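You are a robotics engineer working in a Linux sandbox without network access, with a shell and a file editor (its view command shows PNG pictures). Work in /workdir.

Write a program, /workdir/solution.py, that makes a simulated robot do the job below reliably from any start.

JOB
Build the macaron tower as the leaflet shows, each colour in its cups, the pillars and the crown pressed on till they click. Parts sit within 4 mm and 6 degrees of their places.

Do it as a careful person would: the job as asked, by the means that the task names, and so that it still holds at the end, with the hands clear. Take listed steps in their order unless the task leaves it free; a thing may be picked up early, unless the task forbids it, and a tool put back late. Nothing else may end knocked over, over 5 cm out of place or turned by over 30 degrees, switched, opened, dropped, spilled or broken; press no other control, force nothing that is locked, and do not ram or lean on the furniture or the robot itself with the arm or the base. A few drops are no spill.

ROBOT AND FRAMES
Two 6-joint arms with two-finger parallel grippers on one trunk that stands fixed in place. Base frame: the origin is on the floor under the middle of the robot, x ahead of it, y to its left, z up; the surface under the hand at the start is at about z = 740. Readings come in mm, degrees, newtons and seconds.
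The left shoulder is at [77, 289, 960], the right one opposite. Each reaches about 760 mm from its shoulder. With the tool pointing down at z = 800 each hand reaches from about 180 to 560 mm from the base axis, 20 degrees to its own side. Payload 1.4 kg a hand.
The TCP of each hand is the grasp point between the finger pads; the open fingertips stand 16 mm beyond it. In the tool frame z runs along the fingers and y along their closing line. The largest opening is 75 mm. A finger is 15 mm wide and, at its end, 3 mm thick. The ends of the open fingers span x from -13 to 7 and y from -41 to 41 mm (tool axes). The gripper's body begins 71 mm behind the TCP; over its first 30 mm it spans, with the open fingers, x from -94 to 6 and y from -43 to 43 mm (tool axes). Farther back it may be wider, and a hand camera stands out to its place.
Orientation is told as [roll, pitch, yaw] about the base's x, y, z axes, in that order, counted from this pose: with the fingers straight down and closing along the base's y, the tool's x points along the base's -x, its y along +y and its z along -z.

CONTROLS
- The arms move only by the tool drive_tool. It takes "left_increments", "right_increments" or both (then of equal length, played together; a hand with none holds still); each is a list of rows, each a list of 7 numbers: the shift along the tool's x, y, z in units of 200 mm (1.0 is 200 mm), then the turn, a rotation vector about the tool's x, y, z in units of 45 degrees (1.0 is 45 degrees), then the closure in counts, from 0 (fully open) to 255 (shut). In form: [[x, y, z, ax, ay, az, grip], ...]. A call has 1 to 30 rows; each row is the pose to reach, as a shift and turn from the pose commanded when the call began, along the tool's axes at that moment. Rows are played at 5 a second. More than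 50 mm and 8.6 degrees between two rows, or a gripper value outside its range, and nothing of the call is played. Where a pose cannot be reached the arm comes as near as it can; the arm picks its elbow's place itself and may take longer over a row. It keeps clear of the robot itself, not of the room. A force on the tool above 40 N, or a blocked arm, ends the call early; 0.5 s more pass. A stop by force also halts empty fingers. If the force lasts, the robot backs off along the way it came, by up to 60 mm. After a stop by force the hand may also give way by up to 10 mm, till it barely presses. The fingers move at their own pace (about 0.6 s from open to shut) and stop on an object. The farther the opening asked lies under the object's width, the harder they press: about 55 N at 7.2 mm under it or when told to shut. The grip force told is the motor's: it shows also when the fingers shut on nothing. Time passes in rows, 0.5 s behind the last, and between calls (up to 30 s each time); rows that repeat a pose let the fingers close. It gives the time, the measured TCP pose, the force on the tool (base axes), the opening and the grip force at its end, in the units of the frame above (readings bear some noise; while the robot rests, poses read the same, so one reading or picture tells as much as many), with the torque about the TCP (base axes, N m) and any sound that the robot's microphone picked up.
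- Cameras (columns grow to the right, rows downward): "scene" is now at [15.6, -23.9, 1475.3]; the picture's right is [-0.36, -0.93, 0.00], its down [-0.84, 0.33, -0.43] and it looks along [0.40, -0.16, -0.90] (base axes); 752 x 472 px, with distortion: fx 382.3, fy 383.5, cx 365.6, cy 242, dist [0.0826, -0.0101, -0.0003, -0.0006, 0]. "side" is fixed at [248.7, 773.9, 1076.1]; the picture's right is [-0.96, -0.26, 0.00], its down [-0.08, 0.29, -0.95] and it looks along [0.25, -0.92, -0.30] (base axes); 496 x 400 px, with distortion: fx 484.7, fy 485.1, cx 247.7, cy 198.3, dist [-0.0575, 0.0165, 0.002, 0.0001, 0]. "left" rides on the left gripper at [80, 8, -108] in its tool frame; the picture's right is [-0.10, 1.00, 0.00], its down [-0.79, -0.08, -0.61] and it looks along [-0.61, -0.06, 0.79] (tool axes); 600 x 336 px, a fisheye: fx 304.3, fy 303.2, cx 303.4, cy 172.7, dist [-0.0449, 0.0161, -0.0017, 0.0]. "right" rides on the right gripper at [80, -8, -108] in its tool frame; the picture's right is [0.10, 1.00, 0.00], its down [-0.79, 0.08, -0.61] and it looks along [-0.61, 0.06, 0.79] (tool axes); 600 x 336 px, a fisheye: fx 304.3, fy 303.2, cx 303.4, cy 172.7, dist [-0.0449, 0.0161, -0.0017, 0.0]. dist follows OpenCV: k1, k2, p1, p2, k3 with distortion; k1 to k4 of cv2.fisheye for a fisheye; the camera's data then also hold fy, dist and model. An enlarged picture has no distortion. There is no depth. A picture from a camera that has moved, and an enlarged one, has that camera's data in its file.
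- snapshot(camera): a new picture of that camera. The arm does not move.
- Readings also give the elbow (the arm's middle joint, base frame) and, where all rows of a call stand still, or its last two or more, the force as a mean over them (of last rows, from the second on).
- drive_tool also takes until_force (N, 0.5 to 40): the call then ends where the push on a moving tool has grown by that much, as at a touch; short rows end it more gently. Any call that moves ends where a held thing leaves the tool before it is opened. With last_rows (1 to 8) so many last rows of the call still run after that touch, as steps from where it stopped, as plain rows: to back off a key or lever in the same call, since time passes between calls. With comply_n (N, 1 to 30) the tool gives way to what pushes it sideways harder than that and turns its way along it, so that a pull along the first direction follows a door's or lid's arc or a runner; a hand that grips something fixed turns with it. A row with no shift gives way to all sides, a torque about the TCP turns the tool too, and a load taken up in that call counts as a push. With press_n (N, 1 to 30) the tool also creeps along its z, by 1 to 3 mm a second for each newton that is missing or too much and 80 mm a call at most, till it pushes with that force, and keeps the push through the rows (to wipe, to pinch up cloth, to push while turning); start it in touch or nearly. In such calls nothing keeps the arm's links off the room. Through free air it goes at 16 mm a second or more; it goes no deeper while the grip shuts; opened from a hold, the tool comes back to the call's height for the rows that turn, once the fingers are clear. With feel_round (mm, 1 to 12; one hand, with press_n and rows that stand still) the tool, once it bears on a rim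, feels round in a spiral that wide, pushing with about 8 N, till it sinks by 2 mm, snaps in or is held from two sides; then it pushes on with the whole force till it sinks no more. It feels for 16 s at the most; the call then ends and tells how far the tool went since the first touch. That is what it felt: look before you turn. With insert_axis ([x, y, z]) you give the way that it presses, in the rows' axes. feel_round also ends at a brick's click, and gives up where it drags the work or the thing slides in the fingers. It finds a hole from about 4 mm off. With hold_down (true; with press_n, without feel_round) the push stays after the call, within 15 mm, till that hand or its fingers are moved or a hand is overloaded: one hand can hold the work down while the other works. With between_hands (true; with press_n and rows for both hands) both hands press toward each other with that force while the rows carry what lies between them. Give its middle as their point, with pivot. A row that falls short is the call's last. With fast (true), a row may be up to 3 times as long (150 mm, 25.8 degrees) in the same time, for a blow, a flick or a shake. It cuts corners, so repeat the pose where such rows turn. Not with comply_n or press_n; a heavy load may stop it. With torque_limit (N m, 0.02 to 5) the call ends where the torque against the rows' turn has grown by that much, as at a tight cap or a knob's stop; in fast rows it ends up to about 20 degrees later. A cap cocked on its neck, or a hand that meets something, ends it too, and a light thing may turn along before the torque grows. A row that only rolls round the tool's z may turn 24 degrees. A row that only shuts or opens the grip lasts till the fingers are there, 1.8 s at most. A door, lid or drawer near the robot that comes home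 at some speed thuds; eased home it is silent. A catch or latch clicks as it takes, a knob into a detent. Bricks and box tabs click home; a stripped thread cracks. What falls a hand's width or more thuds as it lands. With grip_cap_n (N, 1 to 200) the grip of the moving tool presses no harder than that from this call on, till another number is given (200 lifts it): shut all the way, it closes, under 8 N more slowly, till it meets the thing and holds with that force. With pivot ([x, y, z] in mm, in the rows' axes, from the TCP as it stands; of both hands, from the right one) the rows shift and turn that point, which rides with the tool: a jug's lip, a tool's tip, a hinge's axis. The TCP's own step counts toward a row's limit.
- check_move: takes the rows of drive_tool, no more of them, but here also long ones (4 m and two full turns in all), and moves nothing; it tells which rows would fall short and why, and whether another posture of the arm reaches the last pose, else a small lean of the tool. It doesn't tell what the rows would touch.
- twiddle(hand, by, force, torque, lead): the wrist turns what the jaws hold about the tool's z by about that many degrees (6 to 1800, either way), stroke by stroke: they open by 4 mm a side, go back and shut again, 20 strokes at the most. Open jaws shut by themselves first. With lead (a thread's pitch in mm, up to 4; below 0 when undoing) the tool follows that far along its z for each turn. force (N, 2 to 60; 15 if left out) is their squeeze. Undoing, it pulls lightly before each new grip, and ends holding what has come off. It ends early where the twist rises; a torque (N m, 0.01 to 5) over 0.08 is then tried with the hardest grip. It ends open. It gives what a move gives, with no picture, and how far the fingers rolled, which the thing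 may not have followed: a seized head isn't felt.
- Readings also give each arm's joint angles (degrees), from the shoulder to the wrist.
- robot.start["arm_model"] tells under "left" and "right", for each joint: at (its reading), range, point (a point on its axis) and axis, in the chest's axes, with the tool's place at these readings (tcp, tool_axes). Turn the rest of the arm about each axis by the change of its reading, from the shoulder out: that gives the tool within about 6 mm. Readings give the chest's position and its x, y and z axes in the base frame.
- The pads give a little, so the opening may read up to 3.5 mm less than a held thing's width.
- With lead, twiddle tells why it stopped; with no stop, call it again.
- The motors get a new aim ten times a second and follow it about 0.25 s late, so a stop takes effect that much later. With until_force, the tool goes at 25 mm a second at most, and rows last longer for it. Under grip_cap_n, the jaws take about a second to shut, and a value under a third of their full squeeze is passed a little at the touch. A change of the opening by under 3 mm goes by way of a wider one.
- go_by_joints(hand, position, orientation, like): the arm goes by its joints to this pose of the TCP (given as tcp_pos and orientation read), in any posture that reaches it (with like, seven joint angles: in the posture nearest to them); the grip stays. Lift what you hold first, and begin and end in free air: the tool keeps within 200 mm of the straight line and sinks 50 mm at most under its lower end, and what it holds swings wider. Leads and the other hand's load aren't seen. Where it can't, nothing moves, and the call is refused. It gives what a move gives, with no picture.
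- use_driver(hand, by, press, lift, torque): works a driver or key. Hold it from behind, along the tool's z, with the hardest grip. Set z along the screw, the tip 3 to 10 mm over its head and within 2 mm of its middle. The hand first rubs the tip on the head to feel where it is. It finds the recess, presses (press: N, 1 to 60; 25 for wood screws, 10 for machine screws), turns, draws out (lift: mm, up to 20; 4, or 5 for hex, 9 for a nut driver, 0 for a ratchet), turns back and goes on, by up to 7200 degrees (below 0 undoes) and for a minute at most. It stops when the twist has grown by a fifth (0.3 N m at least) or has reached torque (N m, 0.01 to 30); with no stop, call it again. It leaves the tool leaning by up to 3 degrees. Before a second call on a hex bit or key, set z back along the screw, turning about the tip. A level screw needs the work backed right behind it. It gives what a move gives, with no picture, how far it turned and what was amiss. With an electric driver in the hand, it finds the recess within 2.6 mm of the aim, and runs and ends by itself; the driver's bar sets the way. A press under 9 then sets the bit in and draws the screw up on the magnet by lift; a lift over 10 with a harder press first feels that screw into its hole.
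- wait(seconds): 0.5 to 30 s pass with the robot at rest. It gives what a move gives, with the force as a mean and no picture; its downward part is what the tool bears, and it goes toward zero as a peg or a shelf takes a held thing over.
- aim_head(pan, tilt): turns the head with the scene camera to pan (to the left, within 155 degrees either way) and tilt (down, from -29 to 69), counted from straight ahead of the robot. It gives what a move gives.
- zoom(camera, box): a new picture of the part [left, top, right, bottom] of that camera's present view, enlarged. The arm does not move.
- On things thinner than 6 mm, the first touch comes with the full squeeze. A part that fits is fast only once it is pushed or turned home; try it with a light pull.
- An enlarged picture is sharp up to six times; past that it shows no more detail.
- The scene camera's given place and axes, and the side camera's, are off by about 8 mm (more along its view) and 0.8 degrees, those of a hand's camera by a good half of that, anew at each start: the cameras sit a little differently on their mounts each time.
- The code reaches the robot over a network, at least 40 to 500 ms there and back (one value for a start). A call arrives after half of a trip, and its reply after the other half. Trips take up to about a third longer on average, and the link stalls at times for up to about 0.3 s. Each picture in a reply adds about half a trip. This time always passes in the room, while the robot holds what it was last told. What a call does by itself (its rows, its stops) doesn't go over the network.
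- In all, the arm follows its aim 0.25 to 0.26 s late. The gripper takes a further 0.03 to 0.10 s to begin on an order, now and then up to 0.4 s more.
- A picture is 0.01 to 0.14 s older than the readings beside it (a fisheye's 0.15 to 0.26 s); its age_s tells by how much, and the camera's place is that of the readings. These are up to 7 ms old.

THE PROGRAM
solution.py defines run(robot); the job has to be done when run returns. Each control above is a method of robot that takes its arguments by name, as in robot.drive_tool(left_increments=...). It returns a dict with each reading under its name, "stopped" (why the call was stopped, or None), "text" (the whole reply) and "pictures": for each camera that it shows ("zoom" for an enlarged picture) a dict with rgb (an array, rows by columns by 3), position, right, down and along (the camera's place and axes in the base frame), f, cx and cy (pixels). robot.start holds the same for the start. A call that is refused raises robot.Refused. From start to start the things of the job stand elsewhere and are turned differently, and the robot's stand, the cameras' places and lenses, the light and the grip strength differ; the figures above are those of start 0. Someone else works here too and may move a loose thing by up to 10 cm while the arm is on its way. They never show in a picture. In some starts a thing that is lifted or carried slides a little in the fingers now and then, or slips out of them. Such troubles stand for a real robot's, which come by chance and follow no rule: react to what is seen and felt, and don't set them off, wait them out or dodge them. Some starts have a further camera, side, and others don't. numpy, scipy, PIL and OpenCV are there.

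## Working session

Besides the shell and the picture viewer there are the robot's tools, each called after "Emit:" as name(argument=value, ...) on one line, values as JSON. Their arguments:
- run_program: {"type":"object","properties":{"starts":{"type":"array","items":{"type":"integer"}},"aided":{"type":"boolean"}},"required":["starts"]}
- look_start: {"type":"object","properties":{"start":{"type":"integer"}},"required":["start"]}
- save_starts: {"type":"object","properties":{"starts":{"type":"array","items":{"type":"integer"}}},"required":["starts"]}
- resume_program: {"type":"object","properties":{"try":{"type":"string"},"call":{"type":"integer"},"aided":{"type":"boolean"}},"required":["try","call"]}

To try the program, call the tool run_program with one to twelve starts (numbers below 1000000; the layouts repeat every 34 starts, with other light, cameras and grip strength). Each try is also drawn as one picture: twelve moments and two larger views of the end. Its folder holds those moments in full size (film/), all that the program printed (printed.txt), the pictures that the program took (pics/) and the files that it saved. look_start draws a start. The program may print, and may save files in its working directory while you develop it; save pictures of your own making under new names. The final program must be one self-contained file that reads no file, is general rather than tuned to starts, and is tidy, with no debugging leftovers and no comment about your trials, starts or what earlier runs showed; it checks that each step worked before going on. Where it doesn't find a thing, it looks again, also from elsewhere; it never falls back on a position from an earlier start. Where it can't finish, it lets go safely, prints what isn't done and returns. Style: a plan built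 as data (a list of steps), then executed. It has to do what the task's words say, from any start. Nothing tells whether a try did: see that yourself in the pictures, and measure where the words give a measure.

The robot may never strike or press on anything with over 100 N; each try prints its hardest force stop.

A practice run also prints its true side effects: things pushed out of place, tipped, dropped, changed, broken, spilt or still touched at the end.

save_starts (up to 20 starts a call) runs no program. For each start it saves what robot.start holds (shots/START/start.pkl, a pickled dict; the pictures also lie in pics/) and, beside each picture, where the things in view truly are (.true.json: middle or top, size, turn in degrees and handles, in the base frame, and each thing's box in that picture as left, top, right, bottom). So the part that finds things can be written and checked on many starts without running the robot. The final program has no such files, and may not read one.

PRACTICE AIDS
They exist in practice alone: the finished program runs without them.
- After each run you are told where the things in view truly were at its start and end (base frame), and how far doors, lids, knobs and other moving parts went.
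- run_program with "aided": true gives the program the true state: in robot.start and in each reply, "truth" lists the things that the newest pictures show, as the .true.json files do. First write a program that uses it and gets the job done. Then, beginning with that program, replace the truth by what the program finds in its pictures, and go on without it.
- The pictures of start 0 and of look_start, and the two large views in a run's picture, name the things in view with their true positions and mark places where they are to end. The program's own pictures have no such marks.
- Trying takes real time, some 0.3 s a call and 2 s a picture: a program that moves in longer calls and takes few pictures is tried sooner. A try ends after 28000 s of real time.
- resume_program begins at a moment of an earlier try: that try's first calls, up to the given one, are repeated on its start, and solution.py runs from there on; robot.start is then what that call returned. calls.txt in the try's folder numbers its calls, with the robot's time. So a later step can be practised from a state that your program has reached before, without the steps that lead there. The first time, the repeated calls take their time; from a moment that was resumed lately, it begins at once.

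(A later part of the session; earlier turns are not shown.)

```bash
cd /workdir && cat src/80_build.py
```

```text
# ---------------------------------------------------------------------------------------------- building

ATTEMPTS = 7
CLOSE_BOX = [190, 20, 415, 245]
PIN_LENGTH = 14.0
DROP = 3.5
MOST_OFF, MOST_TWIST = 2.0, 2.5
PECKS = [np.zeros(3)] + [toward(angle) * radius for radius in (1.8, 3.4) for angle in range(0, 360, 60)]


def place_for(step, room):
    """Where a step's part belongs."""
    action, _, host_name, *cup = step
    host = room.one(host_name)
    if action == "fill":
        offset = toward(cup[0]) * host.shape.cup_circle + UP * host.shape.floor
    else:
        offset = UP * host.shape.seat
    return Pose(host.pose.at(offset), room.one("base").pose.R)


class Builder:
    def __init__(self, robot):
        self.room, readings = Room(), dict(robot.start)
        self.hands = right, left = [Hand(robot, name, readings, self.room) for name in ("right", "left")]
        right.other, left.other = left, right
        self.to_do, self.lost_at = list(PLAN), None

    # ---- seeing

    def look(self, hand):
        view = hand.look()
        review(self.room, view)
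        return view

    def views_of(self, hand, thing, first=None):
        """Pictures of a thing: from the given pose if that may show it, then from other sides."""
        if first and self.room.is_in_sight(first.at(hand.mount.p), thing.pose.p):
            if np.linalg.norm(hand.pose.p - first.p) > 6:
                hand.travel(first)
            yield self.look(hand)
        for distances, rolls in (((210, 250, 300), (0, 60, -60, 90, -90)), ((330, 400), (-70, 70, 0))):
            for pose, _ in viewpoints(hand, thing.pose.p, distances, rolls, (0, 15, -12, 30, 42), 15):
                hand.travel(pose)
                yield self.look(hand)
                break

    def lose(self, thing):
        self.room.things.remove(thing)
        self.lost_at = np.array([*thing.pose.p[:2], self.room.ground(thing.pose.p)])

    def locate(self, hand, thing, first):
        """Finds out just where a loose thing is."""
        for view in self.views_of(hand, thing, first):
            if flat_distance(thing.pose.p, self.room.deck.pose.p) < 100:
                sight_tower(self.room, view)
            for reach in (6, 16):
                fit = sight(self.room, view, thing, [reach, reach, 2, 1, 1, reach], reach)
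                if fit.good and filled(view, thing.name, fit.pose, self.room.around(fit.pose.p, [thing])) > 0.5:
                    thing.pose = upright(fit.pose)
                    return
        self.lose(thing)
        raise Trouble(f"the {thing.name} is not where it was")

    def sight_load(self, view):
        """Corrects how the load lies in the fingers."""
        hand, load = view.hand, view.hand.load
        if load.shape.colour != "white":
            view = hand.look(CLOSE_BOX)
        for spread, reach in (([1.5, 0.5, 1.5, 0.5, 2, 1], 3.0), ([6, 1, 6, 2, 8, 8], 10.0)):
            fit = fit_part(view, load.name, load.pose, spread, self.room.around(load.pose.p, [load]), reach, view.tool.R)
            if fit.good:
                load.pose, hand.hold = fit.pose, view.tool.inverse() @ fit.pose
                return
        raise Trouble(f"the {load.name} does not show between the fingers")

    def find_tower(self, hand):
        """Looks for the tower from farther off, in case it has been shifted."""
        for roll in (0, 50, -50):
            view = look_at(hand, self.room.one("base").pose.p, rolls=(roll,))
            if view and (sight_tower(self.room, view) or seek_tower(self.room, view)):
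                return

    def search(self, names):
        """Looks for missing things: round the place where one was lost, then over the whole table."""
        looks = [(hand, np.array([x, y, TABLE]), ROLLS) for hand in self.hands for x, y in SEARCH[hand.name]]
        if self.lost_at is not None:
            nearest = min(self.hands, key=lambda hand: flat_distance(SHOULDER[hand.name], self.lost_at))
            looks = [(nearest, self.lost_at, (roll,)) for roll in (0, 70, -70)] + looks
        views = []
        for hand, point, rolls in looks:
            if not any(missing(self.room)[name] for name in names):
                break
            hand.other.park()
            views = [*views[-2:], *filter(None, [look_at(hand, point, rolls=rolls)])]
            find_missing(self.room, views)

    # ---- handling

    def grasp(self, thing, way):
        hand, grip, expected = way.hand, GRIPS[thing.name], thing.pose
        hand.other.park()
        if abs(hand.opening - grip.width - PLAY) > 2:
            hand.set_opening(grip.width + PLAY)
        self.locate(hand, thing, (expected @ way.grasp).shifted(grip.rise * UP))
        if flat_distance(expected.p, thing.pose.p) > 12 or abs(wrap(expected.yaw - thing.pose.yaw)) > 8:
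            raise Trouble(f"the {thing.name} has been moved")
        grasp = thing.pose @ way.grasp
        if flat_distance(hand.pose.p, grasp.p) > 15 or rows_between(hand.pose, grasp.shifted(grip.rise * UP)) > 1:
            hand.travel(grasp.shifted(grip.rise * UP))
        hand.lower(grasp)
        hand.set_opening(0, grip_cap_n=grip.force)
        if not -5 < hand.opening - grip.width < 4:
            hand.snag(f"the fingers did not close on the {thing.name}")
        hold = hand.pose.inverse() @ thing.pose
        hand.load, hand.hold, thing.host = thing, hold.shifted([0, -hold.at(UP * grip.low)[1], 0]), None

    def take(self, thing, way):
        self.grasp(thing, way)
        way.hand.rise(GRIPS[thing.name].rise)

    def let_go(self, hand):
        thing, grip = hand.load, GRIPS[hand.load.name]
        hand.set_opening(grip.width + PLAY)
        thing.pose, hand.load = upright(thing.pose), None
        hand.rise(grip.rise)

    def put_down(self, hand, goal):
        hand.travel(goal.shifted(40 * UP) @ hand.hold.inverse())
        with contextlib.suppress(Trouble):
            self.sight_load(self.look(hand))
        tool = goal @ hand.hold.inverse()
        hand.check(hand.glide(tool.shifted(12 * UP)))
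        hand.check(hand.glide(tool.shifted(-3 * UP), 0.2, touching=True))
        if hand.pose.p[2] > tool.p[2] + 14:
            hand.snag(f"something is under the {hand.load.name}")
        self.let_go(hand)

    def drag(self, thing, way):
        hand, expected = way.hand, thing.pose
        hand.other.park()
        hand.set_opening(0, grip_cap_n=25)
        self.locate(hand, thing, (expected @ way.grasp).shifted(45 * UP))
        if flat_distance(expected.p, thing.pose.p) > 12:
            raise Trouble(f"the {thing.name} has been moved")
        touch, pull = thing.pose @ way.grasp, way.goal.p - expected.p
        hand.travel(touch.shifted(35 * UP))
        hand.check(hand.glide(touch.shifted(12 * UP), 0.2))
        start = touch.shifted(-DRAG_PRESS * UP)
        hand.check(hand.glide(start, 0.2, touching=True))
        hand.check(hand.glide(start.shifted(pull), 0.12, start, touching=True))
        thing.pose = thing.pose.shifted(pull - DRAG_SLIP * unit(pull))
        hand.rise(45)
        with contextlib.suppress(Trouble):
            self.locate(hand, thing, hand.pose)

    def line_up(self, step, way, height):
        """Brings the load above its place. Gives the tool's pose with the load in that place."""
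        hand = way.hand
        hand.travel(way.goal.shifted(height * UP) @ hand.hold.inverse())
        view = self.look(hand)
        self.sight_load(view)
        if not sight_tower(self.room, view) and step[0] != "stack":
            hand.snags.append(hand.pose)
            self.find_tower(hand)
            raise Trouble("the tower does not show where it was")
        return Pose(place_for(step, self.room).p, way.goal.R) @ hand.hold.inverse()

    def fill(self, step, way):
        """A macaron is dropped the last bit into a tier, which gives way to it; elsewhere it is nestled in."""
        hand, goal = way.hand, self.line_up(step, way, 35)
        hand.lower(goal.shifted(DROP * UP), 1.2)
        if "tier" not in step[2]:
            middle = Pose((goal @ hand.hold).p)
            path = [hand.joints_for(Pose(middle.p - 6 * UP, about_z(angle)) @ middle.inverse() @ goal, 1.0)
                    for angle in (0, 4, 0, -4, 0)]
            hand.check(hand.follow([hand.joints] + [q for q in path if q is not None], 0.25, touching=True))

    def thread(self, hand, goal, top):
        """Lowers the load over a pin whose tip it meets at a height above its goal, feeling about for the hole.
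        Gives the goal at which it went over."""
        for peck in PECKS:
            above = goal.shifted(peck + (top + 4) * UP)
            hand.check(hand.glide(above))
            hand.settle(above, 1.0)
            hand.check(hand.glide(goal.shifted(peck + (top - 10) * UP), 0.1, touching=True))
            if hand.pose.p[2] < goal.p[2] + top - 6:
                return goal.shifted(peck)
        hand.snag(f"the {hand.load.name} does not go over its pin")

    def press(self, step, way):
        hand = way.hand
        hand.clicked = False
        goal = self.thread(hand, self.line_up(step, way, 55), PIN_LENGTH)
        hand.check(hand.glide(goal.shifted(-5 * UP), 0.1, touching=True))
        if not hand.clicked:
            hand.push(25)
        if not hand.clicked:
            hand.snag(f"the {hand.load.name} did not click")

    def stack(self, step, way):
        hand = way.hand
        goal = self.thread(hand, self.line_up(step, way, 60), PIN_LENGTH + hand.load.shape.seat)
        hand.check(hand.glide(goal.shifted(-UP), 0.1, touching=True))
        if hand.pose.p[2] > goal.p[2] + 5:
            hand.push(12)
        if hand.pose.p[2] > goal.p[2] + 6:
            hand.snag(f"the {hand.load.name} does not slide down its pillar")

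    def untwist(self, thing, way):
        """Turns the top tier back, by a macaron that sits in it."""
        hand, deck = way.hand, self.room.deck
        self.grasp(thing, way)
        back = -self.room.twist - np.sign(self.room.twist)
        swing = Pose(deck.pose.p, about_z(back)) @ Pose(-deck.pose.p)
        hand.check(hand.glide(swing @ hand.pose, 0.1, touching=True))
        self.let_go(hand)

    def inspect(self, step, hand, thing, most_off):
        """Makes sure that a part sits in its place, and from then on counts it as part of the tower."""
        host, is_macaron = self.room.one(step[2]), step[0] == "fill"
        if not is_macaron:
            thing.pose, thing.host = place_for(step, self.room), host
        for view in self.views_of(hand, thing, hand.pose):
            if sight_tower(self.room, view):
                if not is_macaron and sight(self.room, view, thing, [3, 3, 3, 0.5, 0.5, 1], 4.0).good:
                    return
                place = place_for(step, self.room)
                thing.pose = Pose([*thing.pose.p[:2], place.p[2]], thing.pose.R)
                fit = is_macaron and sight(self.room, hand.look(CLOSE_BOX), thing, [3, 3, 0.3, 0.5, 0.5, 0.1], 5.0)
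                if fit and fit.good:
                    thing.pose = upright(fit.pose)
                    if flat_distance(thing.pose.p, place.p) > most_off:
                        raise Trouble(f"the {thing.name} macaron sits askew")
                    thing.host = host
                    return
        self.lose(thing)
        raise Trouble(f"the {thing.name} is not to be seen in its place")

    # ---- the steps

    def move(self, thing, way):
        if way.dragged:
            self.drag(thing, way)
        else:
            self.take(thing, way)
            self.put_down(way.hand, way.goal)

    def bring_nearer(self, thing, goal):
        """Carries or drags a thing nearer, or else carries off a neighbour that is in the way of that."""
        neighbours = sorted((other for other in self.room.things if other is not thing and not other.built
                             and flat_distance(other.pose.p, thing.pose.p) < 190 + other.shape.radius),
                            key=lambda other: flat_distance(other.pose.p, thing.pose.p))
        for method in Planner.carry, Planner.drag, Planner.reach_for:
            way = method(Planner(self.hands, thing), goal)
            if way:
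                return self.move(thing, way)
            if method(Planner(self.hands, thing, neighbours), goal):
                in_the_way = list(neighbours)
                for other in reversed(neighbours):
                    if method(Planner(self.hands, thing, set(in_the_way) - {other}), goal):
                        in_the_way.remove(other)
                for other in in_the_way:
                    way = Planner(self.hands, other).carry(goal)
                    if way:
                        return self.move(other, way)
        raise Trouble(f"the {thing.name} is out of reach")

    def fetch(self, step):
        """Takes up a step's part, after bringing it nearer where needed. Gives the way to its place."""
        name = step[1]
        for _ in range(20):
            self.search([name])
            goal = place_for(step, self.room)
            things = sorted(self.room.loose(name), key=lambda thing: flat_distance(thing.pose.p, goal.p))
            if not things:
                raise Trouble(f"the {name} is not to be seen")
            for thing in things:
                way = Planner(self.hands, thing).direct(goal)
                if way:
                    self.take(thing, way)
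                    return way
            self.bring_nearer(min(things, key=lambda thing: thing.pose.p[0]), goal)
        raise Trouble(f"the {name} does not come within reach")

    def attempt(self, step, most_off):
        way = self.fetch(step)
        thing = way.hand.load
        getattr(self, step[0])(step, way)
        self.let_go(way.hand)
        self.inspect(step, way.hand, thing, most_off)
        for _ in range(3):
            if step[0] == "fill" and thing.host is self.room.deck and abs(self.room.twist) > MOST_TWIST:
                self.untwist(thing, way)
                self.inspect(step, way.hand, thing, most_off)

    def free_hands(self):
        """Leaves each hand open and empty, above the work."""
        for hand in self.hands:
            if hand.load and hand.opening < GRIPS[hand.load.name].width - 8:
                self.lose(hand.load)
                hand.load = None
            if not hand.load and hand.grip == 255:
                hand.set_opening(max(hand.opening + PLAY, 40))
            if hand.clearance()(hand.joints) < 15:
                hand.glide(hand.pose.shifted(45 * UP))
            if hand.load:
                self.put_down(hand, Planner(self.hands, hand.load).aside(hand))

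    def carry_out(self, step):
        for tries in range(ATTEMPTS):
            try:
                if tries:
                    self.free_hands()
                return self.attempt(step, MOST_OFF + 0.25 * tries)
            except Trouble:
                if tries == ATTEMPTS - 1:
                    raise

    def build(self):
        survey(self.room, {hand.name: hand for hand in self.hands})
        self.search(list(missing(self.room)))
        base = self.room.one("base")
        base.pose = Pose(base.pose.p, about_z(-90 + wrap(base.pose.yaw + 90, 60)))
        while self.to_do:
            self.carry_out(self.to_do[0])
            self.to_do.pop(0)

    def withdraw(self):
        """Puts down whatever is held, and takes both hands away from the work."""
        for _ in range(3):
            with contextlib.suppress(Trouble):
                self.free_hands()
                for hand in self.hands:
                    hand.park()
                return
        print("The hands could not be taken back to their rest.")


def run(robot):
    builder = Builder(robot)
    try:
        builder.build()
        print("The tower is built.")
    except Trouble as trouble:
        print(f"Stopped, since {trouble}. Not done:", "; ".join(" ".join(map(str, step)) for step in builder.to_do))
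    finally:
        builder.withdraw()
```

```bash
cd /workdir && cat src/40_room.py
```

```text
# ---------------------------------------------------------------------------------------------- the room

TRAY_HALF, TRAY_FLOOR, TRAY_RIM = np.array([180.0, 107.0]), 4.0, 13.0
LEAFLET_HALF_WIDTH, LEAFLET_DEPTH, LEAFLET_HEIGHT = 210.0, 157.0, 252.0
CELL, MAP_CORNER, MAP_SHAPE = 3.0, np.array([120.0, -950.0]), (270, 500)


@dataclass(eq=False)
class Thing:
    name: str
    pose: Pose
    host: "Thing" = None      # the part of the tower that it has been put on

    @property
    def shape(self):
        return SHAPES[self.name]

    @property
    def built(self):
        return self.name == "base" or self.host is not None

    def pieces(self):
        return pieces_of(self.name, self.pose)

    def cylinders(self):
        """Upright cylinders (x, y, radius, bottom, top) that cover it."""
        found = []
        for solid in self.shape.solids:
            radius, ends = max(r for r, _ in solid), self.pose.at([UP * solid[0][1], UP * solid[-1][1]])
            rise = radius * np.sin(np.radians(self.pose.tilt))
            found.append([*ends.mean(0)[:2], radius + flat_distance(*ends) / 2, ends[:, 2].min() - rise,
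                          ends[:, 2].max() + rise])
        return found


def gap(across, upward):
    """The distance from a solid, given the distances from its side and from its top or bottom."""
    return np.where((across > 0) & (upward > 0), np.hypot(across, upward), np.maximum(across, upward))


def gap_to_stand(points):
    return gap(np.maximum(points[:, 0] - STAND_FRONT, np.abs(points[:, 1]) - STAND_HALF_WIDTH), points[:, 2] - STAND_TOP)


class Room:
    """What is known of the things on the table, and of what the arms must not touch."""

    def __init__(self):
        self.things = []
        self.tray = self.leaflet = self.table = self.table_half = None
        self.unexplored_top = TABLE + 110

    def all(self, name):
        return [thing for thing in self.things if thing.name == name]

    def one(self, name):
        found = self.all(name)
        if not found:
            raise Trouble(f"the {name} is not to be seen")
        return found[0]

    def loose(self, name):
        return [thing for thing in self.all(name) if not thing.built]

    @property
    def deck(self):
        """The tower's top plate."""
        return max((thing for thing in self.things if thing.built and thing.shape.colour == "white"),
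                   key=lambda thing: thing.pose.p[2])

    @property
    def twist(self):
        """How far the top plate is turned from the way that the leaflet shows."""
        return wrap(self.deck.pose.yaw - self.one("base").pose.yaw)

    def outside_tray(self, points):
        return np.max(np.abs(self.tray.local(points)[..., :2]) - TRAY_HALF, axis=-1)

    def outside_table(self, points):
        return np.max(np.abs(self.table.local(points)[..., :2]) - self.table_half, axis=-1)

    @property
    def levels(self):
        """The heights at which loose things may lie."""
        return [TABLE] + [thing.pose.p[2] + thing.shape.floor for thing in self.things if thing.built and thing.shape.cups]

    def ground(self, point):
        """The height of what a thing at a point stands on."""
        floors = [thing.pose.p[2] + thing.shape.floor for thing in self.things
                  if thing.built and thing.shape.cups and flat_distance(thing.pose.p, point) < thing.shape.radius]
        return max([TABLE + (TRAY_FLOOR if self.tray and self.outside_tray(point) < 0 else 0)]
                   + [z for z in floors if z < point[2] + 9])

    def gap_to_leaflet(self, points):
        if not self.leaflet:
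            return np.full(len(points), np.inf)
        x, y, height = self.leaflet.local(points).T
        before = (height * LEAFLET_DEPTH - x * LEAFLET_HEIGHT) / np.hypot(LEAFLET_DEPTH, LEAFLET_HEIGHT)
        beside = np.abs(y) - LEAFLET_HALF_WIDTH if self.table else before
        return gap(beside, np.maximum(before, height - LEAFLET_HEIGHT))

    def is_in_sight(self, eye, point):
        """Whether neither the robot's stand nor the leaflet lies between an eye and a point."""
        line = np.linspace(eye, point + 10 * UP, 30)
        return gap_to_stand(line).min() > 8 and not (self.table and self.gap_to_leaflet(line).min() < 0)

    def around(self, point, but=()):
        """The pieces of the things that stand near a point."""
        return [piece for thing in self.things if thing not in but and flat_distance(thing.pose.p, point) < 220
                for piece in thing.pieces()]

    def obstacles(self, things):
        """A function that gives each sphere's distance from the furniture and the given things."""
        cylinders = np.array([c for thing in things for c in thing.cylinders()])

        def distances(points):
            places, z = points[:, :3], points[:, 2]
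            gaps = [z - self.unexplored_top, np.hypot(places[:, 0], places[:, 1]) - MAST_RADIUS, gap_to_stand(places),
                    self.gap_to_leaflet(places) - 3]
            if len(cylinders):
                across = np.hypot(places[:, :1] - cylinders[:, 0], places[:, 1:2] - cylinders[:, 1]) - cylinders[:, 2]
                gaps.append(gap(across, np.maximum(cylinders[:, 3] - z[:, None], z[:, None] - cylinders[:, 4])).min(1))
            if self.tray:
                outside = self.outside_tray(places)
                gaps += [gap(outside, z - TABLE - TRAY_FLOOR), gap(np.abs(outside + 5) - 5, z - TABLE - TRAY_RIM)]
            if self.table:
                x, y, _ = self.table.local(places).T
                gaps += [self.table_half[0] + 15 - x, self.table_half[1] + 40 + y]
            return np.min(gaps, axis=0) - points[:, 3]

        return distances


def map_of(view, image, z):
    """An image of the view, laid out on a map of the level z; and where the view shows that level."""
    cells = np.moveaxis(np.indices(MAP_SHAPE), 0, -1) * CELL + MAP_CORNER
    points = np.concatenate([cells, np.full(MAP_SHAPE + (1,), z)], -1)
    pixels = view.project(points).astype(np.float32)
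    visible = cv2.remap(cv2.dilate(view.hand_mask, np.ones((7, 7), np.uint8)), pixels, None, cv2.INTER_NEAREST, borderValue=1) == 0
    visible &= np.linalg.norm(points - view.camera.p, axis=-1) < 2.2 * (view.camera.p[2] - z)
    return cv2.remap(image, pixels, None, cv2.INTER_LINEAR) * visible, visible


def table_map(views):
    """A map of the table's level: 1 where some view shows the bare table, -1 where only something else."""
    likeness, visible = zip(*(map_of(view, view.likeness("table") * (view.value > 45), TABLE) for view in views))
    return np.where(np.max(likeness, axis=0) > 0.5, 1, -1).astype(np.float32) * np.any(visible, axis=0)


def peaks_of(image, least, spacing):
    """Where the image is at its highest, as (row, column), the highest first."""
    peaks = np.argwhere((image == cv2.dilate(image, np.ones((2 * spacing + 1,) * 2, np.uint8))) & (image > least))
    return peaks[np.argsort(-image[tuple(peaks.T)])]


def match_pattern(chart, points, signs, yaws):
    """The level pose at which points with the given signs agree best with the map, and how well (up to 1)."""
    size = int(np.linalg.norm(points, axis=1).max() / CELL) + 2
    chart, best = cv2.GaussianBlur(chart, (0, 0), 0.8), (None, -1.0)
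    for yaw in yaws:
        kernel = np.zeros((2 * size + 1,) * 2, np.float32)
        cells = np.round(points @ about_z(yaw)[:2, :2].T / CELL).astype(int) + size
        np.add.at(kernel, tuple(cells.T), signs / len(signs))
        scores = cv2.filter2D(chart, -1, kernel, borderType=cv2.BORDER_CONSTANT)
        cell = np.unravel_index(scores.argmax(), scores.shape)
        if scores[cell] > best[1]:
            best = Pose([*(np.array(cell) * CELL + MAP_CORNER), TABLE], about_z(yaw)), float(scores[cell])
    return best


def find_outline_on_table(chart, low, high, yaws, open_behind=False):
    """Finds a rectangle that covers the table, from low to high in its own axes."""
    points = np.moveaxis(np.mgrid[low[0] - 12:high[0] + 12:2, low[1] - 12:high[1] + 12:2], 0, -1).reshape(-1, 2) + 1
    outside = np.max(np.maximum(low - points, points - high), axis=1)
    keep = (outside > -12) & (points[:, 0] < (high[0] - 12 if open_behind else np.inf))
    pose, _ = match_pattern(chart, points[keep], np.sign(outside[keep]), yaws)
    return match_pattern(chart, points[keep], np.sign(outside[keep]), pose.yaw + np.arange(-2, 2.1, 0.5))


def find_furniture(room, views):
    """Finds the table, and on it the tray and the leaflet."""
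    chart = table_map(views)
    bare = cv2.morphologyEx((chart > 0).astype(np.uint8), cv2.MORPH_OPEN, np.ones((4, 4), np.uint8))
    _, labels, stats, _ = cv2.connectedComponentsWithStats(cv2.dilate(bare, np.ones((7, 7), np.uint8)))
    cells = np.argwhere((labels == 1 + stats[1:, cv2.CC_STAT_AREA].argmax()) & (bare > 0))
    middle, size, yaw = cv2.minAreaRect((cells * CELL + MAP_CORNER).astype(np.float32))
    room.table = Pose([*middle, TABLE], about_z(wrap(yaw, 90)))
    room.table_half = np.array(sorted(size)) / 2
    room.tray, tray_score = find_outline_on_table(chart, -TRAY_HALF, TRAY_HALF, np.arange(-90, 90, 4))
    room.leaflet, leaflet_score = find_outline_on_table(
        chart, np.array([0, -LEAFLET_HALF_WIDTH]), np.array([90, LEAFLET_HALF_WIDTH]), np.arange(-32, 33, 4), True)
    return min(tray_score, leaflet_score)


# ---------------------------------------------------------------------------------------------- finding things

def plate_guesses(view, name, blocked):
    """Poses at which a plate's cups would lie on gold rings of the picture."""
    shape, cups = SHAPES[name], np.array(cup_places(name))
    radius = np.hypot(*np.mgrid[-9:10, -9:10]) * CELL
    on_ring, inside = (radius > CUP_INNER) & (radius < CUP_OUTER), radius < CUP_INNER - 4
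    gold, _ = map_of(view, np.clip(view.likeness("gold"), 0, 1) * (blocked == 0), TABLE + shape.floor + 2)
    scores = cv2.filter2D(gold, -1, on_ring / on_ring.sum() - inside / inside.sum())
    rings = np.array([[*(cell * CELL + MAP_CORNER), TABLE + shape.floor] for cell in peaks_of(scores, 0.22, 8)[:30]])
    chord, ranked = flat_distance(*cups[:2]), []
    for a, b in itertools.permutations(rings, 2):
        if abs(flat_distance(a, b) / chord - 1) < 0.2:
            axes = about_z(heading(b - a) - heading(cups[1] - cups[0]))
            pose = Pose((a + b) / 2 - axes @ cups[:2].mean(0), axes)
            offs = np.linalg.norm(pose.at(cups)[:, None] - rings, axis=-1)
            matched = offs.min(1) < 18
            ranked.append((matched.sum(), pose, cups[matched], view.project(rings[offs.argmin(1)[matched]])))
    for count, pose, points, pixels in sorted(ranked, key=lambda entry: -entry[0])[:3]:
        if count >= max(2, len(cups) - 3):
            change = least_squares(lambda x: np.r_[(view.project(pose.nudged(x).at(points)) - pixels).ravel(),
                                                   x[:3] / 15, x[3:] / [2, 2, 10]], np.zeros(6)).x
            yield pose.nudged(change)


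def blob_guesses(view, name, blocked):
    """Poses at which a macaron or a gold part would stand on thick patches of its colour."""
    shape, room = SHAPES[name], view.hand.room
    mask = cv2.morphologyEx((view.likeness(shape.colour) > 0.55).astype(np.uint8), cv2.MORPH_CLOSE,
                            np.ones((3, 3), np.uint8))
    depth = cv2.GaussianBlur(cv2.distanceTransform(mask * (blocked == 0), cv2.DIST_L2, 5), (0, 0), 1.5)
    heights = [16] if name in FLAVOURS else np.arange(shape.solids[0][-1][1], 15, -18)
    levels = room.levels if name in FLAVOURS else [TABLE]
    for (row, column), height, level in itertools.product(peaks_of(depth, 2.5, 5), heights, levels):
        point = view.on_level([column, row], level + height)
        foot = point - height * UP
        if (flat_distance(point, view.camera.p) < 650 and 7 < depth[row, column] / view.scale(point) < 30
                and abs(room.ground(foot) - level) < 9):
            yield Pose(foot)


def guesses(room, view, name, but=()):
    """Poses at which the picture may show such a part, leaving out the things that are known."""
    colour = SHAPES[name].colour
    alike = {colour} if name in FLAVOURS else {"white"}
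    blocked = view.hidden([piece for thing in room.things if thing not in but and thing.shape.colour in alike
                           for piece in thing.pieces()])
    found = (plate_guesses if colour == "white" else blob_guesses)(view, name, blocked)
    return [guess for guess in found if room.is_in_sight(view.camera.p, guess.p)]


def filled(view, name, pose, others):
    """The share of a part's visible inside that has its colour."""
    pieces = [Piece(name, MACARON[-3:], pose, pose.p[2])] if name in FLAVOURS else pieces_of(name, pose)
    mask = np.zeros(view.shape, np.uint8)
    for piece in pieces:
        view.paint(mask, piece.borders(view))
    hidden = view.hidden(view.far_to_near(pieces[:1] + others), pieces[0])
    inside = (cv2.erode(mask, np.ones((3, 3), np.uint8)) > 0) & (hidden == 0)
    colour = SHAPES[name].colour
    return np.sum(view.measure(colour, view.rgb[inside])[0] > 1.3 * least_likeness(colour)) / max(inside.sum(), 1)


def test_guess(room, view, name, guess, reach, but=()):
    """Fits a part that stands near the guess. Gives the fit, and how well it agrees with the picture (up to 1)."""
    others = room.around(guess.p, but)
    level = Pose([*guess.p[:2], room.ground(guess.p)], about_z(guess.yaw))
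    fit = fit_part(view, name, level, [10, 10, 2.5, 1, 1, 8], others, reach)
    if abs(fit.pose.p[2] - level.p[2]) > 15 or not fit.count:
        return fit, 0.0
    return fit, fit.share * (fit.share if SHAPES[name].colour == "white" else filled(view, name, fit.pose, others))


def examine(room, views, name, guess, source):
    """Tests a guess in the view that it came from, then in the nearest others. Gives the pose, and a score that
    is positive where the thing is there."""
    fits, score, evidence = [], 0.0, 0.0
    for view in sorted(views, key=lambda view: (view is not source, np.linalg.norm(view.camera.p - guess.p))):
        if view.shows(guess.p) and evidence < 4:
            fit, quality = test_guess(room, view, name, guess, 6.0 if fits else 9.0)
            seen = min(fit.visible / 70, 1.0)
            score += (quality - 0.45) * seen * min(view.scale(guess.p), 1.0)
            evidence += seen
            if quality > 0.55 and seen > 0.35:
                fits.append((fit.count * view.scale(guess.p) ** 2, fit.pose))
                guess = fits[0][1]
        if not fits:
            return guess, -1.0
    weights = [weight for weight, _ in fits]
    pose = guess.nudged(np.average([guess.change_to(pose) for _, pose in fits], axis=0, weights=weights))
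    return Pose([*pose.p[:2], room.ground(pose.p)], about_z(pose.yaw)), score


def missing(room):
    """The names of the things that the plan needs and that have not been found."""
    needed = Counter(["base"] + [step[1] for step in PLAN])
    return needed - Counter(thing.name for thing in room.things)


def is_vacant(room, name, pose, but=()):
    if room.table and room.outside_table(pose.p) > 10:
        return False
    return all(flat_distance(pose.p, thing.pose.p) > thing.shape.radius + SHAPES[name].radius - 10
               for thing in room.things if abs(thing.pose.p[2] - pose.p[2]) < 11 and thing not in but)


def find_missing(room, views):
    """Adds to the room whichever of the missing things the views show."""
    for group in (("base",), ("large tier",), ("small tier",), FLAVOURS + ("crown", "long pillar", "short pillar")):
        found = []
        for name in (name for name in group if missing(room)[name]):
            settled = []
            for view, guess in ((view, guess) for view in views for guess in guesses(room, view, name)):
                if is_vacant(room, name, guess) and all(flat_distance(guess.p, place) > 22 for place in settled):
                    pose, score = examine(room, views, name, guess, view)
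                    found.append((score, name, pose))
                    if score > 0.3:
                        settled.append(pose.p)
                    if score > 0.5 and len(group) == 1:
                        break
        for score, name, pose in sorted(found, key=lambda entry: -entry[0]):
            if score > 0.08 and missing(room)[name] and is_vacant(room, name, pose):
                room.things.append(Thing(name, pose))


def sight(room, view, thing, spread, reach=6.0):
    """The fit of a thing near where it is thought to be."""
    return fit_part(view, thing.name, thing.pose, spread, room.around(thing.pose.p, [thing]), reach)


def review(room, view):
    """Takes note of loose things near the hand that have been moved."""
    unconfirmed = [thing for thing in room.things if not thing.built and thing is not view.hand.load
                   and flat_distance(thing.pose.p, view.tool.p) < 280
                   and not (view.shows(thing.pose.p) and sight(room, view, thing, [5, 5, 2, 1, 1, 4]).good)]
    for name in {thing.name for thing in unconfirmed}:
        for guess in guesses(room, view, name, unconfirmed):
            thing = min((thing for thing in unconfirmed if thing.name == name),
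                        key=lambda thing: flat_distance(thing.pose.p, guess.p), default=None)
            if thing and flat_distance(thing.pose.p, guess.p) < 140 and is_vacant(room, name, guess, [thing]):
                fit, quality = test_guess(room, view, name, guess, 9.0, [thing])
                if quality > 0.75 and fit.count > 30 and view.scale(guess.p) > 0.8:
                    if flat_distance(thing.pose.p, fit.pose.p) > 20 or flat_distance(fit.pose.p, view.tool.p) < 40:
                        thing.pose = upright(fit.pose)
                    unconfirmed.remove(thing)


def sight_tower(room, view, start=None):
    """Corrects the tower's place, and how its top plate is turned. Tells whether the picture showed them."""
    deck, tower = room.deck, [thing for thing in room.things if thing.built]
    parts = [thing for thing in tower if thing.pose.p[2] >= deck.pose.p[2] or thing.shape.colour == "gold"]
    level = deck.pose.shifted((TABLE - room.one("base").pose.p[2]) * UP) if start is None else start
    pieces = [piece.moved(level @ deck.pose.inverse()) for part in parts for piece in part.pieces()]
    for reach in (4.0, 10.0):
        fit = fit_outline(view, pieces, level, [reach, reach, 2.5, 0.3, 0.3, reach], room.around(deck.pose.p, parts), reach)
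        if fit.good and fit.count > 50 and abs(fit.pose.p[2] - level.p[2]) < 10:
            motion, shift = upright(fit.pose) @ deck.pose.inverse(), fit.pose.p - deck.pose.p
            for thing in tower:
                thing.pose = motion @ thing.pose if deck in (thing, thing.host) else thing.pose.shifted(shift)
            return True
    return False


def seek_tower(room, view):
    """Finds the tower where it has been shifted on the table."""
    base, deck, rim = room.one("base"), room.deck, SHAPES["base"].radius
    points = np.vstack([circle(60)[:, :2] * (rim + off) for off in (-14, -7, 9, 16)])
    cells = np.moveaxis(np.indices(MAP_SHAPE), 0, -1) * CELL + MAP_CORNER
    chart = table_map([view]) * (np.linalg.norm(cells - base.pose.p[:2], axis=-1) < rim + 140)
    place, _ = match_pattern(chart, points, np.sign(np.linalg.norm(points, axis=1) - rim), [0])
    return any(sight_tower(room, view, Pose(deck.pose.p + place.p - base.pose.p, about_z(deck.pose.yaw + twist)))
               for twist in (0, 12, -12, 24, -24))
```

```bash
cd /workdir && cat src/60_survey.py && cat dev/wrap.py && cat dev/full.py && cat dev/more.py && cat dev/pl.py
```

```text
# ---------------------------------------------------------------------------------------------- getting to know the room

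FINGER_BOX = [170, 60, 430, 320]
ROLLS = (0, 45, -45, 90, -90)
FIRST_LOOKS = ((250, -230, 1010, 0, 0), (300, -330, 1030, -10, 15), (230, -100, 1020, -20, 5))
SURVEY = {"right": ((310, -20), (330, -520), (560, -620)), "left": ((600, 90), (330, 100), (340, 290), (600, 290))}
SEARCH = {"right": ((330, -20), (330, -250), (330, -520), (560, -620), (520, -350), (540, -60)),
          "left": ((330, 100), (600, 90), (340, 290), (600, 290))}


def colour_cast(view):
    """How far the camera shifts tints, told by the table's."""
    samples, cast = tints(view.rgb[(view.value > 50) & (view.hand_mask == 0)]) - TINT["table"], view.hand.cast
    for width in (0.17, 0.1, 0.06, 0.06):
        near = samples[np.linalg.norm(samples - cast, axis=1) < width]
        cast = np.median(near, axis=0) if len(near) else cast
    return cast


def sight_base(view):
    for guess in plate_guesses(view, "base", view.hand_mask):
        fit = fit_part(view, "base", guess, [30, 30, 30, 9, 9, 9], reach=5.0)
        if fit.share > 0.7 and fit.count > 180:
            return fit
    return None


def sightings_of(room, views):
    """Each thing's place in each view that shows it well."""
    for view, thing in itertools.product(views, room.things):
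        if view.shows(thing.pose.p):
            spread = [30, 30, 30, 9, 9, 9] if thing.shape.colour == "white" else [30, 30, 30, 1, 1, 1]
            fit = sight(room, view, thing, spread, 8.0)
            if fit.share > 0.7 and fit.count > (120 if thing.shape.colour == "white" else 32):
                yield view, thing, fit


def calibrate(room, sightings, views):
    """Fits the arms' errors and the things' places so that all sightings agree and show things standing level."""
    hands = list({view.hand.name: view.hand for view, _, _ in sightings}.values())
    things = list({id(thing): thing for _, thing, _ in sightings}.values())
    size = len(ERRORS_LIKELY)
    data = []
    for view, thing, fit in sightings:
        white = thing.shape.colour == "white"
        floor = [0.7, 0.7, 0.7, 0.2, 0.2, 0.15] if white else [1, 1, 1, 2, 2, 90]
        doubt = np.linalg.inv(fit.information + 1e-4 * np.eye(6)) + np.diag(floor) ** 2
        sight = unit(fit.pose.p - view.camera.p)
        doubt[:3, :3] += np.outer(sight, sight) * (0.004 if white else 0.03) ** 2 * np.sum((fit.pose.p - view.camera.p) ** 2)
        data.append((view, thing, view.tool.inverse() @ fit.pose, np.linalg.inv(np.linalg.cholesky(doubt))))
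    for width in (30, 6, 3, 3):
        slopes = {}
        for view in views:
            view.place()
            nudged = (true_pose(view.hand.name, view.joints, view.hand.errors + way) for way in 0.01 * np.eye(size))
            slopes[id(view)] = np.array([view.tool.change_to(pose) for pose in nudged]).T / 0.01
        spread = np.r_[np.tile(ERRORS_SPREAD, len(hands)), np.tile([100, 100, 100, 100], len(things))]
        spread[size * len(hands) + 2::4] = [1.5 if thing.name in FLAVOURS else 0.3 for thing in things]
        matrix = [np.diag(1 / spread)]
        misses = [np.r_[np.concatenate([ERRORS_LIKELY - hand.errors for hand in hands]),
                        np.ravel([[0, 0, room.ground(t.pose.p) - t.pose.p[2], 0] for t in things])] / spread]
        for view, thing, relative, weight in data:
            pose, slope = view.tool @ relative, slopes[id(view)]
            yaw = pose.yaw - wrap(pose.yaw - thing.pose.yaw, 360 / max(len(thing.shape.cups), 1))
            miss = weight @ pose.change_to(Pose(thing.pose.p, about_z(yaw)))
            row = np.zeros((6, len(spread)))
            first = size * hands.index(view.hand)
            row[:, first:first + size] = slope
            row[:3, first:first + size] += np.cross(np.radians(slope[3:].T), pose.p - view.tool.p).T
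            row[[0, 1, 2, 5], size * len(hands) + 4 * things.index(thing) + np.arange(4)] = -1
            trust = (1 + miss @ miss / width ** 2) ** -0.5
            matrix.append(trust * weight @ row)
            misses.append(trust * miss)
        change = np.linalg.lstsq(np.vstack(matrix), np.concatenate(misses), rcond=None)[0]
        for index, hand in enumerate(hands):
            hand.errors = hand.errors + change[size * index:size * (index + 1)]
        for thing, (x, y, z, yaw) in zip(things, change[size * len(hands):].reshape(-1, 4)):
            thing.pose = thing.pose.nudged([x, y, z, 0, 0, yaw])
    for view in views:
        view.place()


def viewpoints(hand, point, distances, rolls=(0,), pitches=(0, 12, 25), margin=30):
    """Free poses from which the hand sees a point, with their joint angles."""
    bearing, clear = heading(point - SHOULDER[hand.name]), hand.clearance()
    for distance, pitch, roll, swing in itertools.product(distances, pitches, rolls, (0, 25, -25)):
        pose = hand.pose_to_see(point, distance, tool_axes(bearing + swing, pitch, roll))
        q = hand.joints_for(pose, 8.0)
        if (q is not None and q[2] > 35 and pose.p[0] > 190 and hand.room.is_in_sight(pose.at(hand.mount.p), point)
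                and clear(q) > margin):
            yield pose, q


def look_at(hand, point, distances=(380, 320, 450, 540), rolls=ROLLS):
    """Takes a picture of a point from wherever the hand can get to; None where it cannot."""
    for roll in rolls:
        for pose, _ in viewpoints(hand, point, distances, (roll,)):
            hand.travel(pose)
            return hand.look()
    return None


def prepare(hand, sightings, views):
    """Calibrates a hand's camera and, by sightings of the base, its arm."""
    room = hand.room
    if room.things:
        poses = [pose for pose, _ in viewpoints(hand, room.one("base").pose.p, (400, 460, 540), pitches=(15, 30, 40))]
    else:
        poses = [Pose([x, y, z], tool_axes(bearing, pitch)) for x, y, z, bearing, pitch in FIRST_LOOKS]
    for index, pose in enumerate(poses[:5]):
        hand.travel(pose)
        if index == 0:
            hand.mount, error = fit_mount(hand.look(FINGER_BOX), hand.mount)
            if error > 2:
                raise Trouble(f"the {hand.name} camera does not show the fingers")
        view = hand.look()
        hand.cast = colour_cast(view)
        views.append(view)
        fit = sight_base(view)
        if fit:
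            break
    else:
        raise Trouble("the base is not to be seen")
    if not room.things:
        room.things.append(Thing("base", Pose([*fit.pose.p[:2], TABLE], about_z(fit.pose.yaw))))
        room.leaflet = Pose([fit.pose.p[0] + 90, 0, TABLE])
    base = room.one("base")
    sightings.append((view, base, fit))
    calibrate(room, sightings, views)
    options = list(viewpoints(hand, base.pose.p, (260, 330, 400, 480), (-85, -45, 0, 45, 85), (-12, 5, 22, 38)))
    visited = [view.joints]
    for _ in range(min(len(options), 5)):
        visited.append(max((q for _, q in options), key=lambda q: min(
            np.linalg.norm((q - other) * [1.5, 1, 1, 1, 1.5, 0.4]) for other in visited)))
    for q in sorted(visited[1:], key=lambda q: q[5]):
        hand.check(hand.follow(hand.route(q)))
        views.append(hand.look())
        fit = sight_base(views[-1])
        if fit:
            sightings.append((views[-1], base, fit))
    calibrate(room, sightings, views)


def survey(room, hands):
    """Calibrates both hands and finds everything on the table."""
    sightings, views = [], []
    hands["left"].park()
    for hand in hands["right"], hands["left"]:
        prepare(hand, sightings, views)
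        views += filter(None, [look_at(hand, np.array([x, y, TABLE])) for x, y in SURVEY[hand.name]])
        hand.park()
    for _ in range(2):
        find_furniture(room, views)
        find_missing(room, views)
        calibrate(room, list(sightings_of(room, views)), views)
    find_furniture(room, views)
    room.unexplored_top = TABLE
    return views




# ---- dev wrapper: logs replies, can replay an earlier try
import pickle, time, traceback, json, glob, os
np.set_printoptions(precision=1, suppress=True, linewidth=200)
class Rec:
    def __init__(s, robot, replay=None, upto=10**9):
        s.robot = robot; s.log = []; s.old = []; s.Refused = getattr(robot, 'Refused', type('R', (Exception,), {})); s.upto = upto
        if replay:
            s.old = pickle.load(open(f'/workdir/runs/{replay}/log.pkl', 'rb')); s.start = s.old[0]['r']
        else: s.start = robot.start
        s.log.append(dict(c='start', r=s.pack(s.start))); s.t0 = time.time(); s.inrobot = 0; s.truth = s.start.get('truth')
    def pack(s, r):
        r = dict(r); r['pictures'] = {k: {**p, 'rgb': p['rgb'] if isinstance(p['rgb'], bytes) else cv2.imencode('.png', p['rgb'])[1].tobytes()} for k, p in (r.get('pictures') or {}).items()}; return r
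    def __getattr__(s, c):
        def f(**k):
            n = len(s.log); t = time.time()
            if n < len(s.old) and n <= s.upto:
                assert s.old[n]['c'] == c, (n, c, s.old[n]['c'])
                s.log.append(s.old[n]); r = dict(s.old[n]['r'])
                r['pictures'] = {a: {**p, 'rgb': cv2.imdecode(np.frombuffer(p['rgb'], 'u1'), 1)} for a, p in r['pictures'].items()}
            else:
                if s.robot is None: raise SystemExit('replay over')
                r = getattr(s.robot, c)(**k); s.log.append(dict(c=c, k=k, r=s.pack(r)))
            s.inrobot += time.time() - t
            if r.get('truth'): s.truth = r['truth']
            return r
        return f
    def save(s):
        pickle.dump(s.log, open('log.pkl', 'wb')); print('calls', len(s.log), 'wall %.0f in robot %.0f' % (time.time() - s.t0, s.inrobot))
REC = None
def note(*a): print(f'[{len(REC.log)-1 if REC else 0}]', *a, file=NOTES, flush=True)
import sys
NOTES = sys.stdout
def setup(robot):
    room, readings = Room(), dict(robot.start)
    hands = {name: Hand(robot, name, readings, room) for name in SIDE}
    hands['left'].other, hands['right'].other = hands['right'], hands['left']
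    return room, hands
def wrapped(main, replay=None, upto=10**9):
    def run(robot):
        global REC, NOTES
        REC = Rec(robot, replay, upto); NOTES = open('notes.txt', 'w')
        try: main(REC)
        except Exception as e: traceback.print_exc(file=NOTES); NOTES.flush(); print('EXC',repr(e))
        finally: REC.save()
    return run
REPLAY, UPTO, STATE, LAST = None, 10**9, None, 99
exec(open('/workdir/dev/cfg.py').read())
def pz(p): return None if p is None else (p.p.copy(), p.R.copy())
def zp(t): return None if t is None else Pose(*t)
def dump_state(b):
    r=b.room; ix=lambda t: None if t is None or t not in r.things else r.things.index(t)
    return dict(things=[(t.name,pz(t.pose),ix(t.host)) for t in r.things], furn=[pz(r.tray),pz(r.leaflet),pz(r.table)], half=r.table_half, top=r.unexplored_top,
        hands={h.name:dict(errors=h.errors,mount=pz(h.mount),cast=h.cast,grip=h.grip,load=ix(h.load),hold=pz(h.hold),aim=h.aim,slack=h.slack,snags=[pz(x) for x in h.snags]) for h in b.hands}, readings={k:v for k,v in b.hands[0].readings.items() if k.startswith(('left_','right_'))})
def load_state(b,s):
    r=b.room; r.things=[Thing(n,zp(p)) for n,p,_ in s['things']]
    for t,(_,_,h) in zip(r.things,s['things']): t.host=None if h is None else r.things[h]
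    r.tray,r.leaflet,r.table=map(zp,s['furn']); r.table_half=s['half']; r.unexplored_top=s['top']
    for h in b.hands:
        d=s['hands'][h.name]; h.errors,h.mount,h.cast,h.grip,h.hold,h.aim,h.slack=d['errors'],zp(d['mount']),d['cast'],d['grip'],zp(d['hold']),d['aim'],d['slack']
        h.snags=[zp(x) for x in d.get('snags',[])]; h.load=None if d['load'] is None else r.things[d['load']]
STATES={}; CUR=[]; VIEWS={}; BUILDER=None
def trace(owner,name,before=None,after=None):
    f=owner[name] if isinstance(owner,dict) else getattr(owner,name)
    def g(*a,**k):
        c=before(*a,**k) if before else None
        try: r=f(*a,**k)
        except Trouble as e:
            if not getattr(e,'told',0): note('  !! TROUBLE in',name,':',e); e.told=1
            raise
        if after: after(r,c,*a,**k)
        return r
    owner.__setitem__(name,g) if isinstance(owner,dict) else setattr(owner,name,g)
def leanof(w): return round(float(np.degrees(np.arccos(-w.grasp.R[2,2]))))
def step_begin(b,step):
    CUR[:]=[step]
    STATES[len(REC.log)-1]=dict(dump_state(b),step=PLAN.index(step)); pickle.dump(STATES,open('states.pkl','wb')); note('STEP',PLAN.index(step),step,'t',max(e['r'].get('t') or 0 for e in REC.log[-5:]))
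    if PLAN.index(step)>=LAST: raise StopIteration('missing %s'%dict(missing(b.room)))
trace(Builder,'carry_out',step_begin)
trace(Builder,'take',lambda b,t,w: note(' take',t.name,t.pose.p,w.hand.name,'lean',leanof(w),'cost %.1f'%w.cost,'->',w.goal.p),lambda r,c,b,t,w: note('  held w',w.hand.opening,'off',(w.grasp@w.hand.hold).p))
trace(Builder,'locate',lambda b,h,t,f:t.pose,lambda v,c,b,h,t,f: note('  located',t.name,c.change_to(t.pose)[[0,1,2,5]]))
trace(globals(),'sight_tower',lambda r,v,*a:r.deck.pose,lambda ok,c,r,v,*a: note('  tower',r.deck.name,c.change_to(r.deck.pose)[[0,1,2,5]],'z0 %.1f'%(r.one('base').pose.p[2]-TABLE),'twist %.1f'%wrap(r.deck.pose.yaw-r.one('base').pose.yaw),'' if ok else 'NOT SEEN'))
trace(globals(),'review',lambda r,v:{t:t.pose.p for t in r.things},lambda _,c,r,v:[note('  MOVED',t.name,c[t],t.pose.p) for t in c if flat_distance(c[t],t.pose.p)>6])
trace(Builder,'drag',lambda b,t,w: note(' DRAG',t.name,t.pose.p,w.hand.name,'lean',leanof(w),'cost %.1f'%w.cost,'->',w.goal.p),lambda r,c,b,t,w: note('  dragged to',t.pose.p))
trace(Builder,'attempt');trace(Builder,'free_hands');trace(Builder,'search',lambda b,n:any(missing(b.room)[x] for x in n) and note(' SEARCH',n))
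trace(Hand,'set_opening',lambda h,*a,**k:h.pose,lambda r,c,h,o,**k: note('  jaw',o,c.change_to(h.pose)[:3]))
trace(Hand,'glide',None,lambda r,c,h,g,*a,**k: note('  touch',g.change_to(h.pose),'F',h.reading('contact_force')) if k.get('touching') else 0)
trace(Builder,'sight_load',lambda b,v: v.hand.hold,lambda r,c,b,v: note('  load',c.change_to(v.hand.hold)))
trace(Hand,'settle',lambda *a:len(REC.log),lambda r,c,h,g,*a,**k: note('  settled',len(REC.log)-c,g.change_to(h.pose)[:3]))
def after_look(v,c,h,*a,**k): VIEWS[len(REC.log)-1]=dump_state(BUILDER); pickle.dump(VIEWS,open('views.pkl','wb'))
trace(Hand,'look',None,after_look)
def after_call(r,c,h,control,**k):
    extra=[l for l in r.get('text','').split('\n') if l and not l.startswith(('t:','left_','right_','chest','head','left j','right j'))]
    if control=='drive_tool' and (extra or 'press_n' in k): note('  >>',{a:b for a,b in k.items() if 'incre' not in a and a!='insert_axis'},*extra,'at',h.pose.p,'F',h.reading('contact_force'))
trace(Hand,'call',None,after_call)
def after_sight(f,c,r,v,t,sp,*a):
    if CUR and sp[0]==3: note('  VERDICT',t.name,place_for(CUR[0],r).change_to(f.pose)[:3],'%.2f %d'%(f.share,f.count))
trace(globals(),'sight',None,after_sight)
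trace(Builder,'untwist',lambda b,t,w:note(' UNTWIST',b.room.twist));trace(Builder,'find_tower',lambda b,h:note(' FIND TOWER'))
exec(open('/workdir/dev/more.py').read())
def main(robot):
    global BUILDER, survey, PLAN_TODO
    b=BUILDER=Builder(robot)
    if STATE:
        s=pickle.load(open(f'/workdir/runs/{STATE[0]}/states.pkl','rb'))[STATE[1]]; load_state(b,s)
        todo=PLAN[s['step']:]
        if len(STATE)>2: todo=todo[:STATE[2]]
        for step in todo: b.carry_out(step)
    else: b.build()
    b.withdraw(); note('FINISHED')
    return b
run = wrapped(main, REPLAY, UPTO)

# pl.py RUN[:call]... : plays the rest of the plan on the model alone
exec(open('/workdir/dev/base.py').read());include('map')
np.set_printoptions(precision=0,suppress=True,linewidth=200)
def slant_of(w): return 'lean %.0f tilt %.0f'%(np.degrees(np.arccos(-w.grasp.R[2,2])),np.degrees(np.arcsin(w.grasp.R[2,1])))
def play(b,s,quiet=True):
    def move(t,w):
        d=lambda p:flat_distance(p,SHOULDER[w.hand.name])
        if not quiet or d(t.pose.p)>675 or t.name!=cur[0][1]: print('   ','DRAG' if w.dragged else 'carry',t.name,t.pose.p[:2],'%.0f'%d(t.pose.p),w.hand.name,slant_of(w),'cost %.0f'%w.cost,'->',w.goal.p[:2],'%.0f'%d(w.goal.p))
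        t.pose=w.goal.shifted(-DRAG_SLIP*unit(w.goal.p-t.pose.p)) if w.dragged else w.goal
    held=[];cur=[None];b.move=move;b.search=lambda n:None;b.take=lambda t,w:held.append(t)
    for h in b.hands: h.snags=[];h.load=None
    for step in PLAN[s['step']:]:
        cur[0]=step
        try: w=b.fetch(step)
        except Trouble as e: print('   FAIL',step,e);return False
        t=held[-1];t.pose=place_for(step,b.room);t.host=b.room.one(step[2])
        if w.cost>16: print('    hard',step,w.hand.name,slant_of(w),'%.0f'%w.cost)
    return True
if __name__=='__main__':
  for a in sys.argv[1:]:
    run,_,c=a.partition(':');b,s=builder(run,int(c) if c else None);t=time.time();print(a);play(b,s);print('    %.0f s'%(time.time()-t),flush=True)
```

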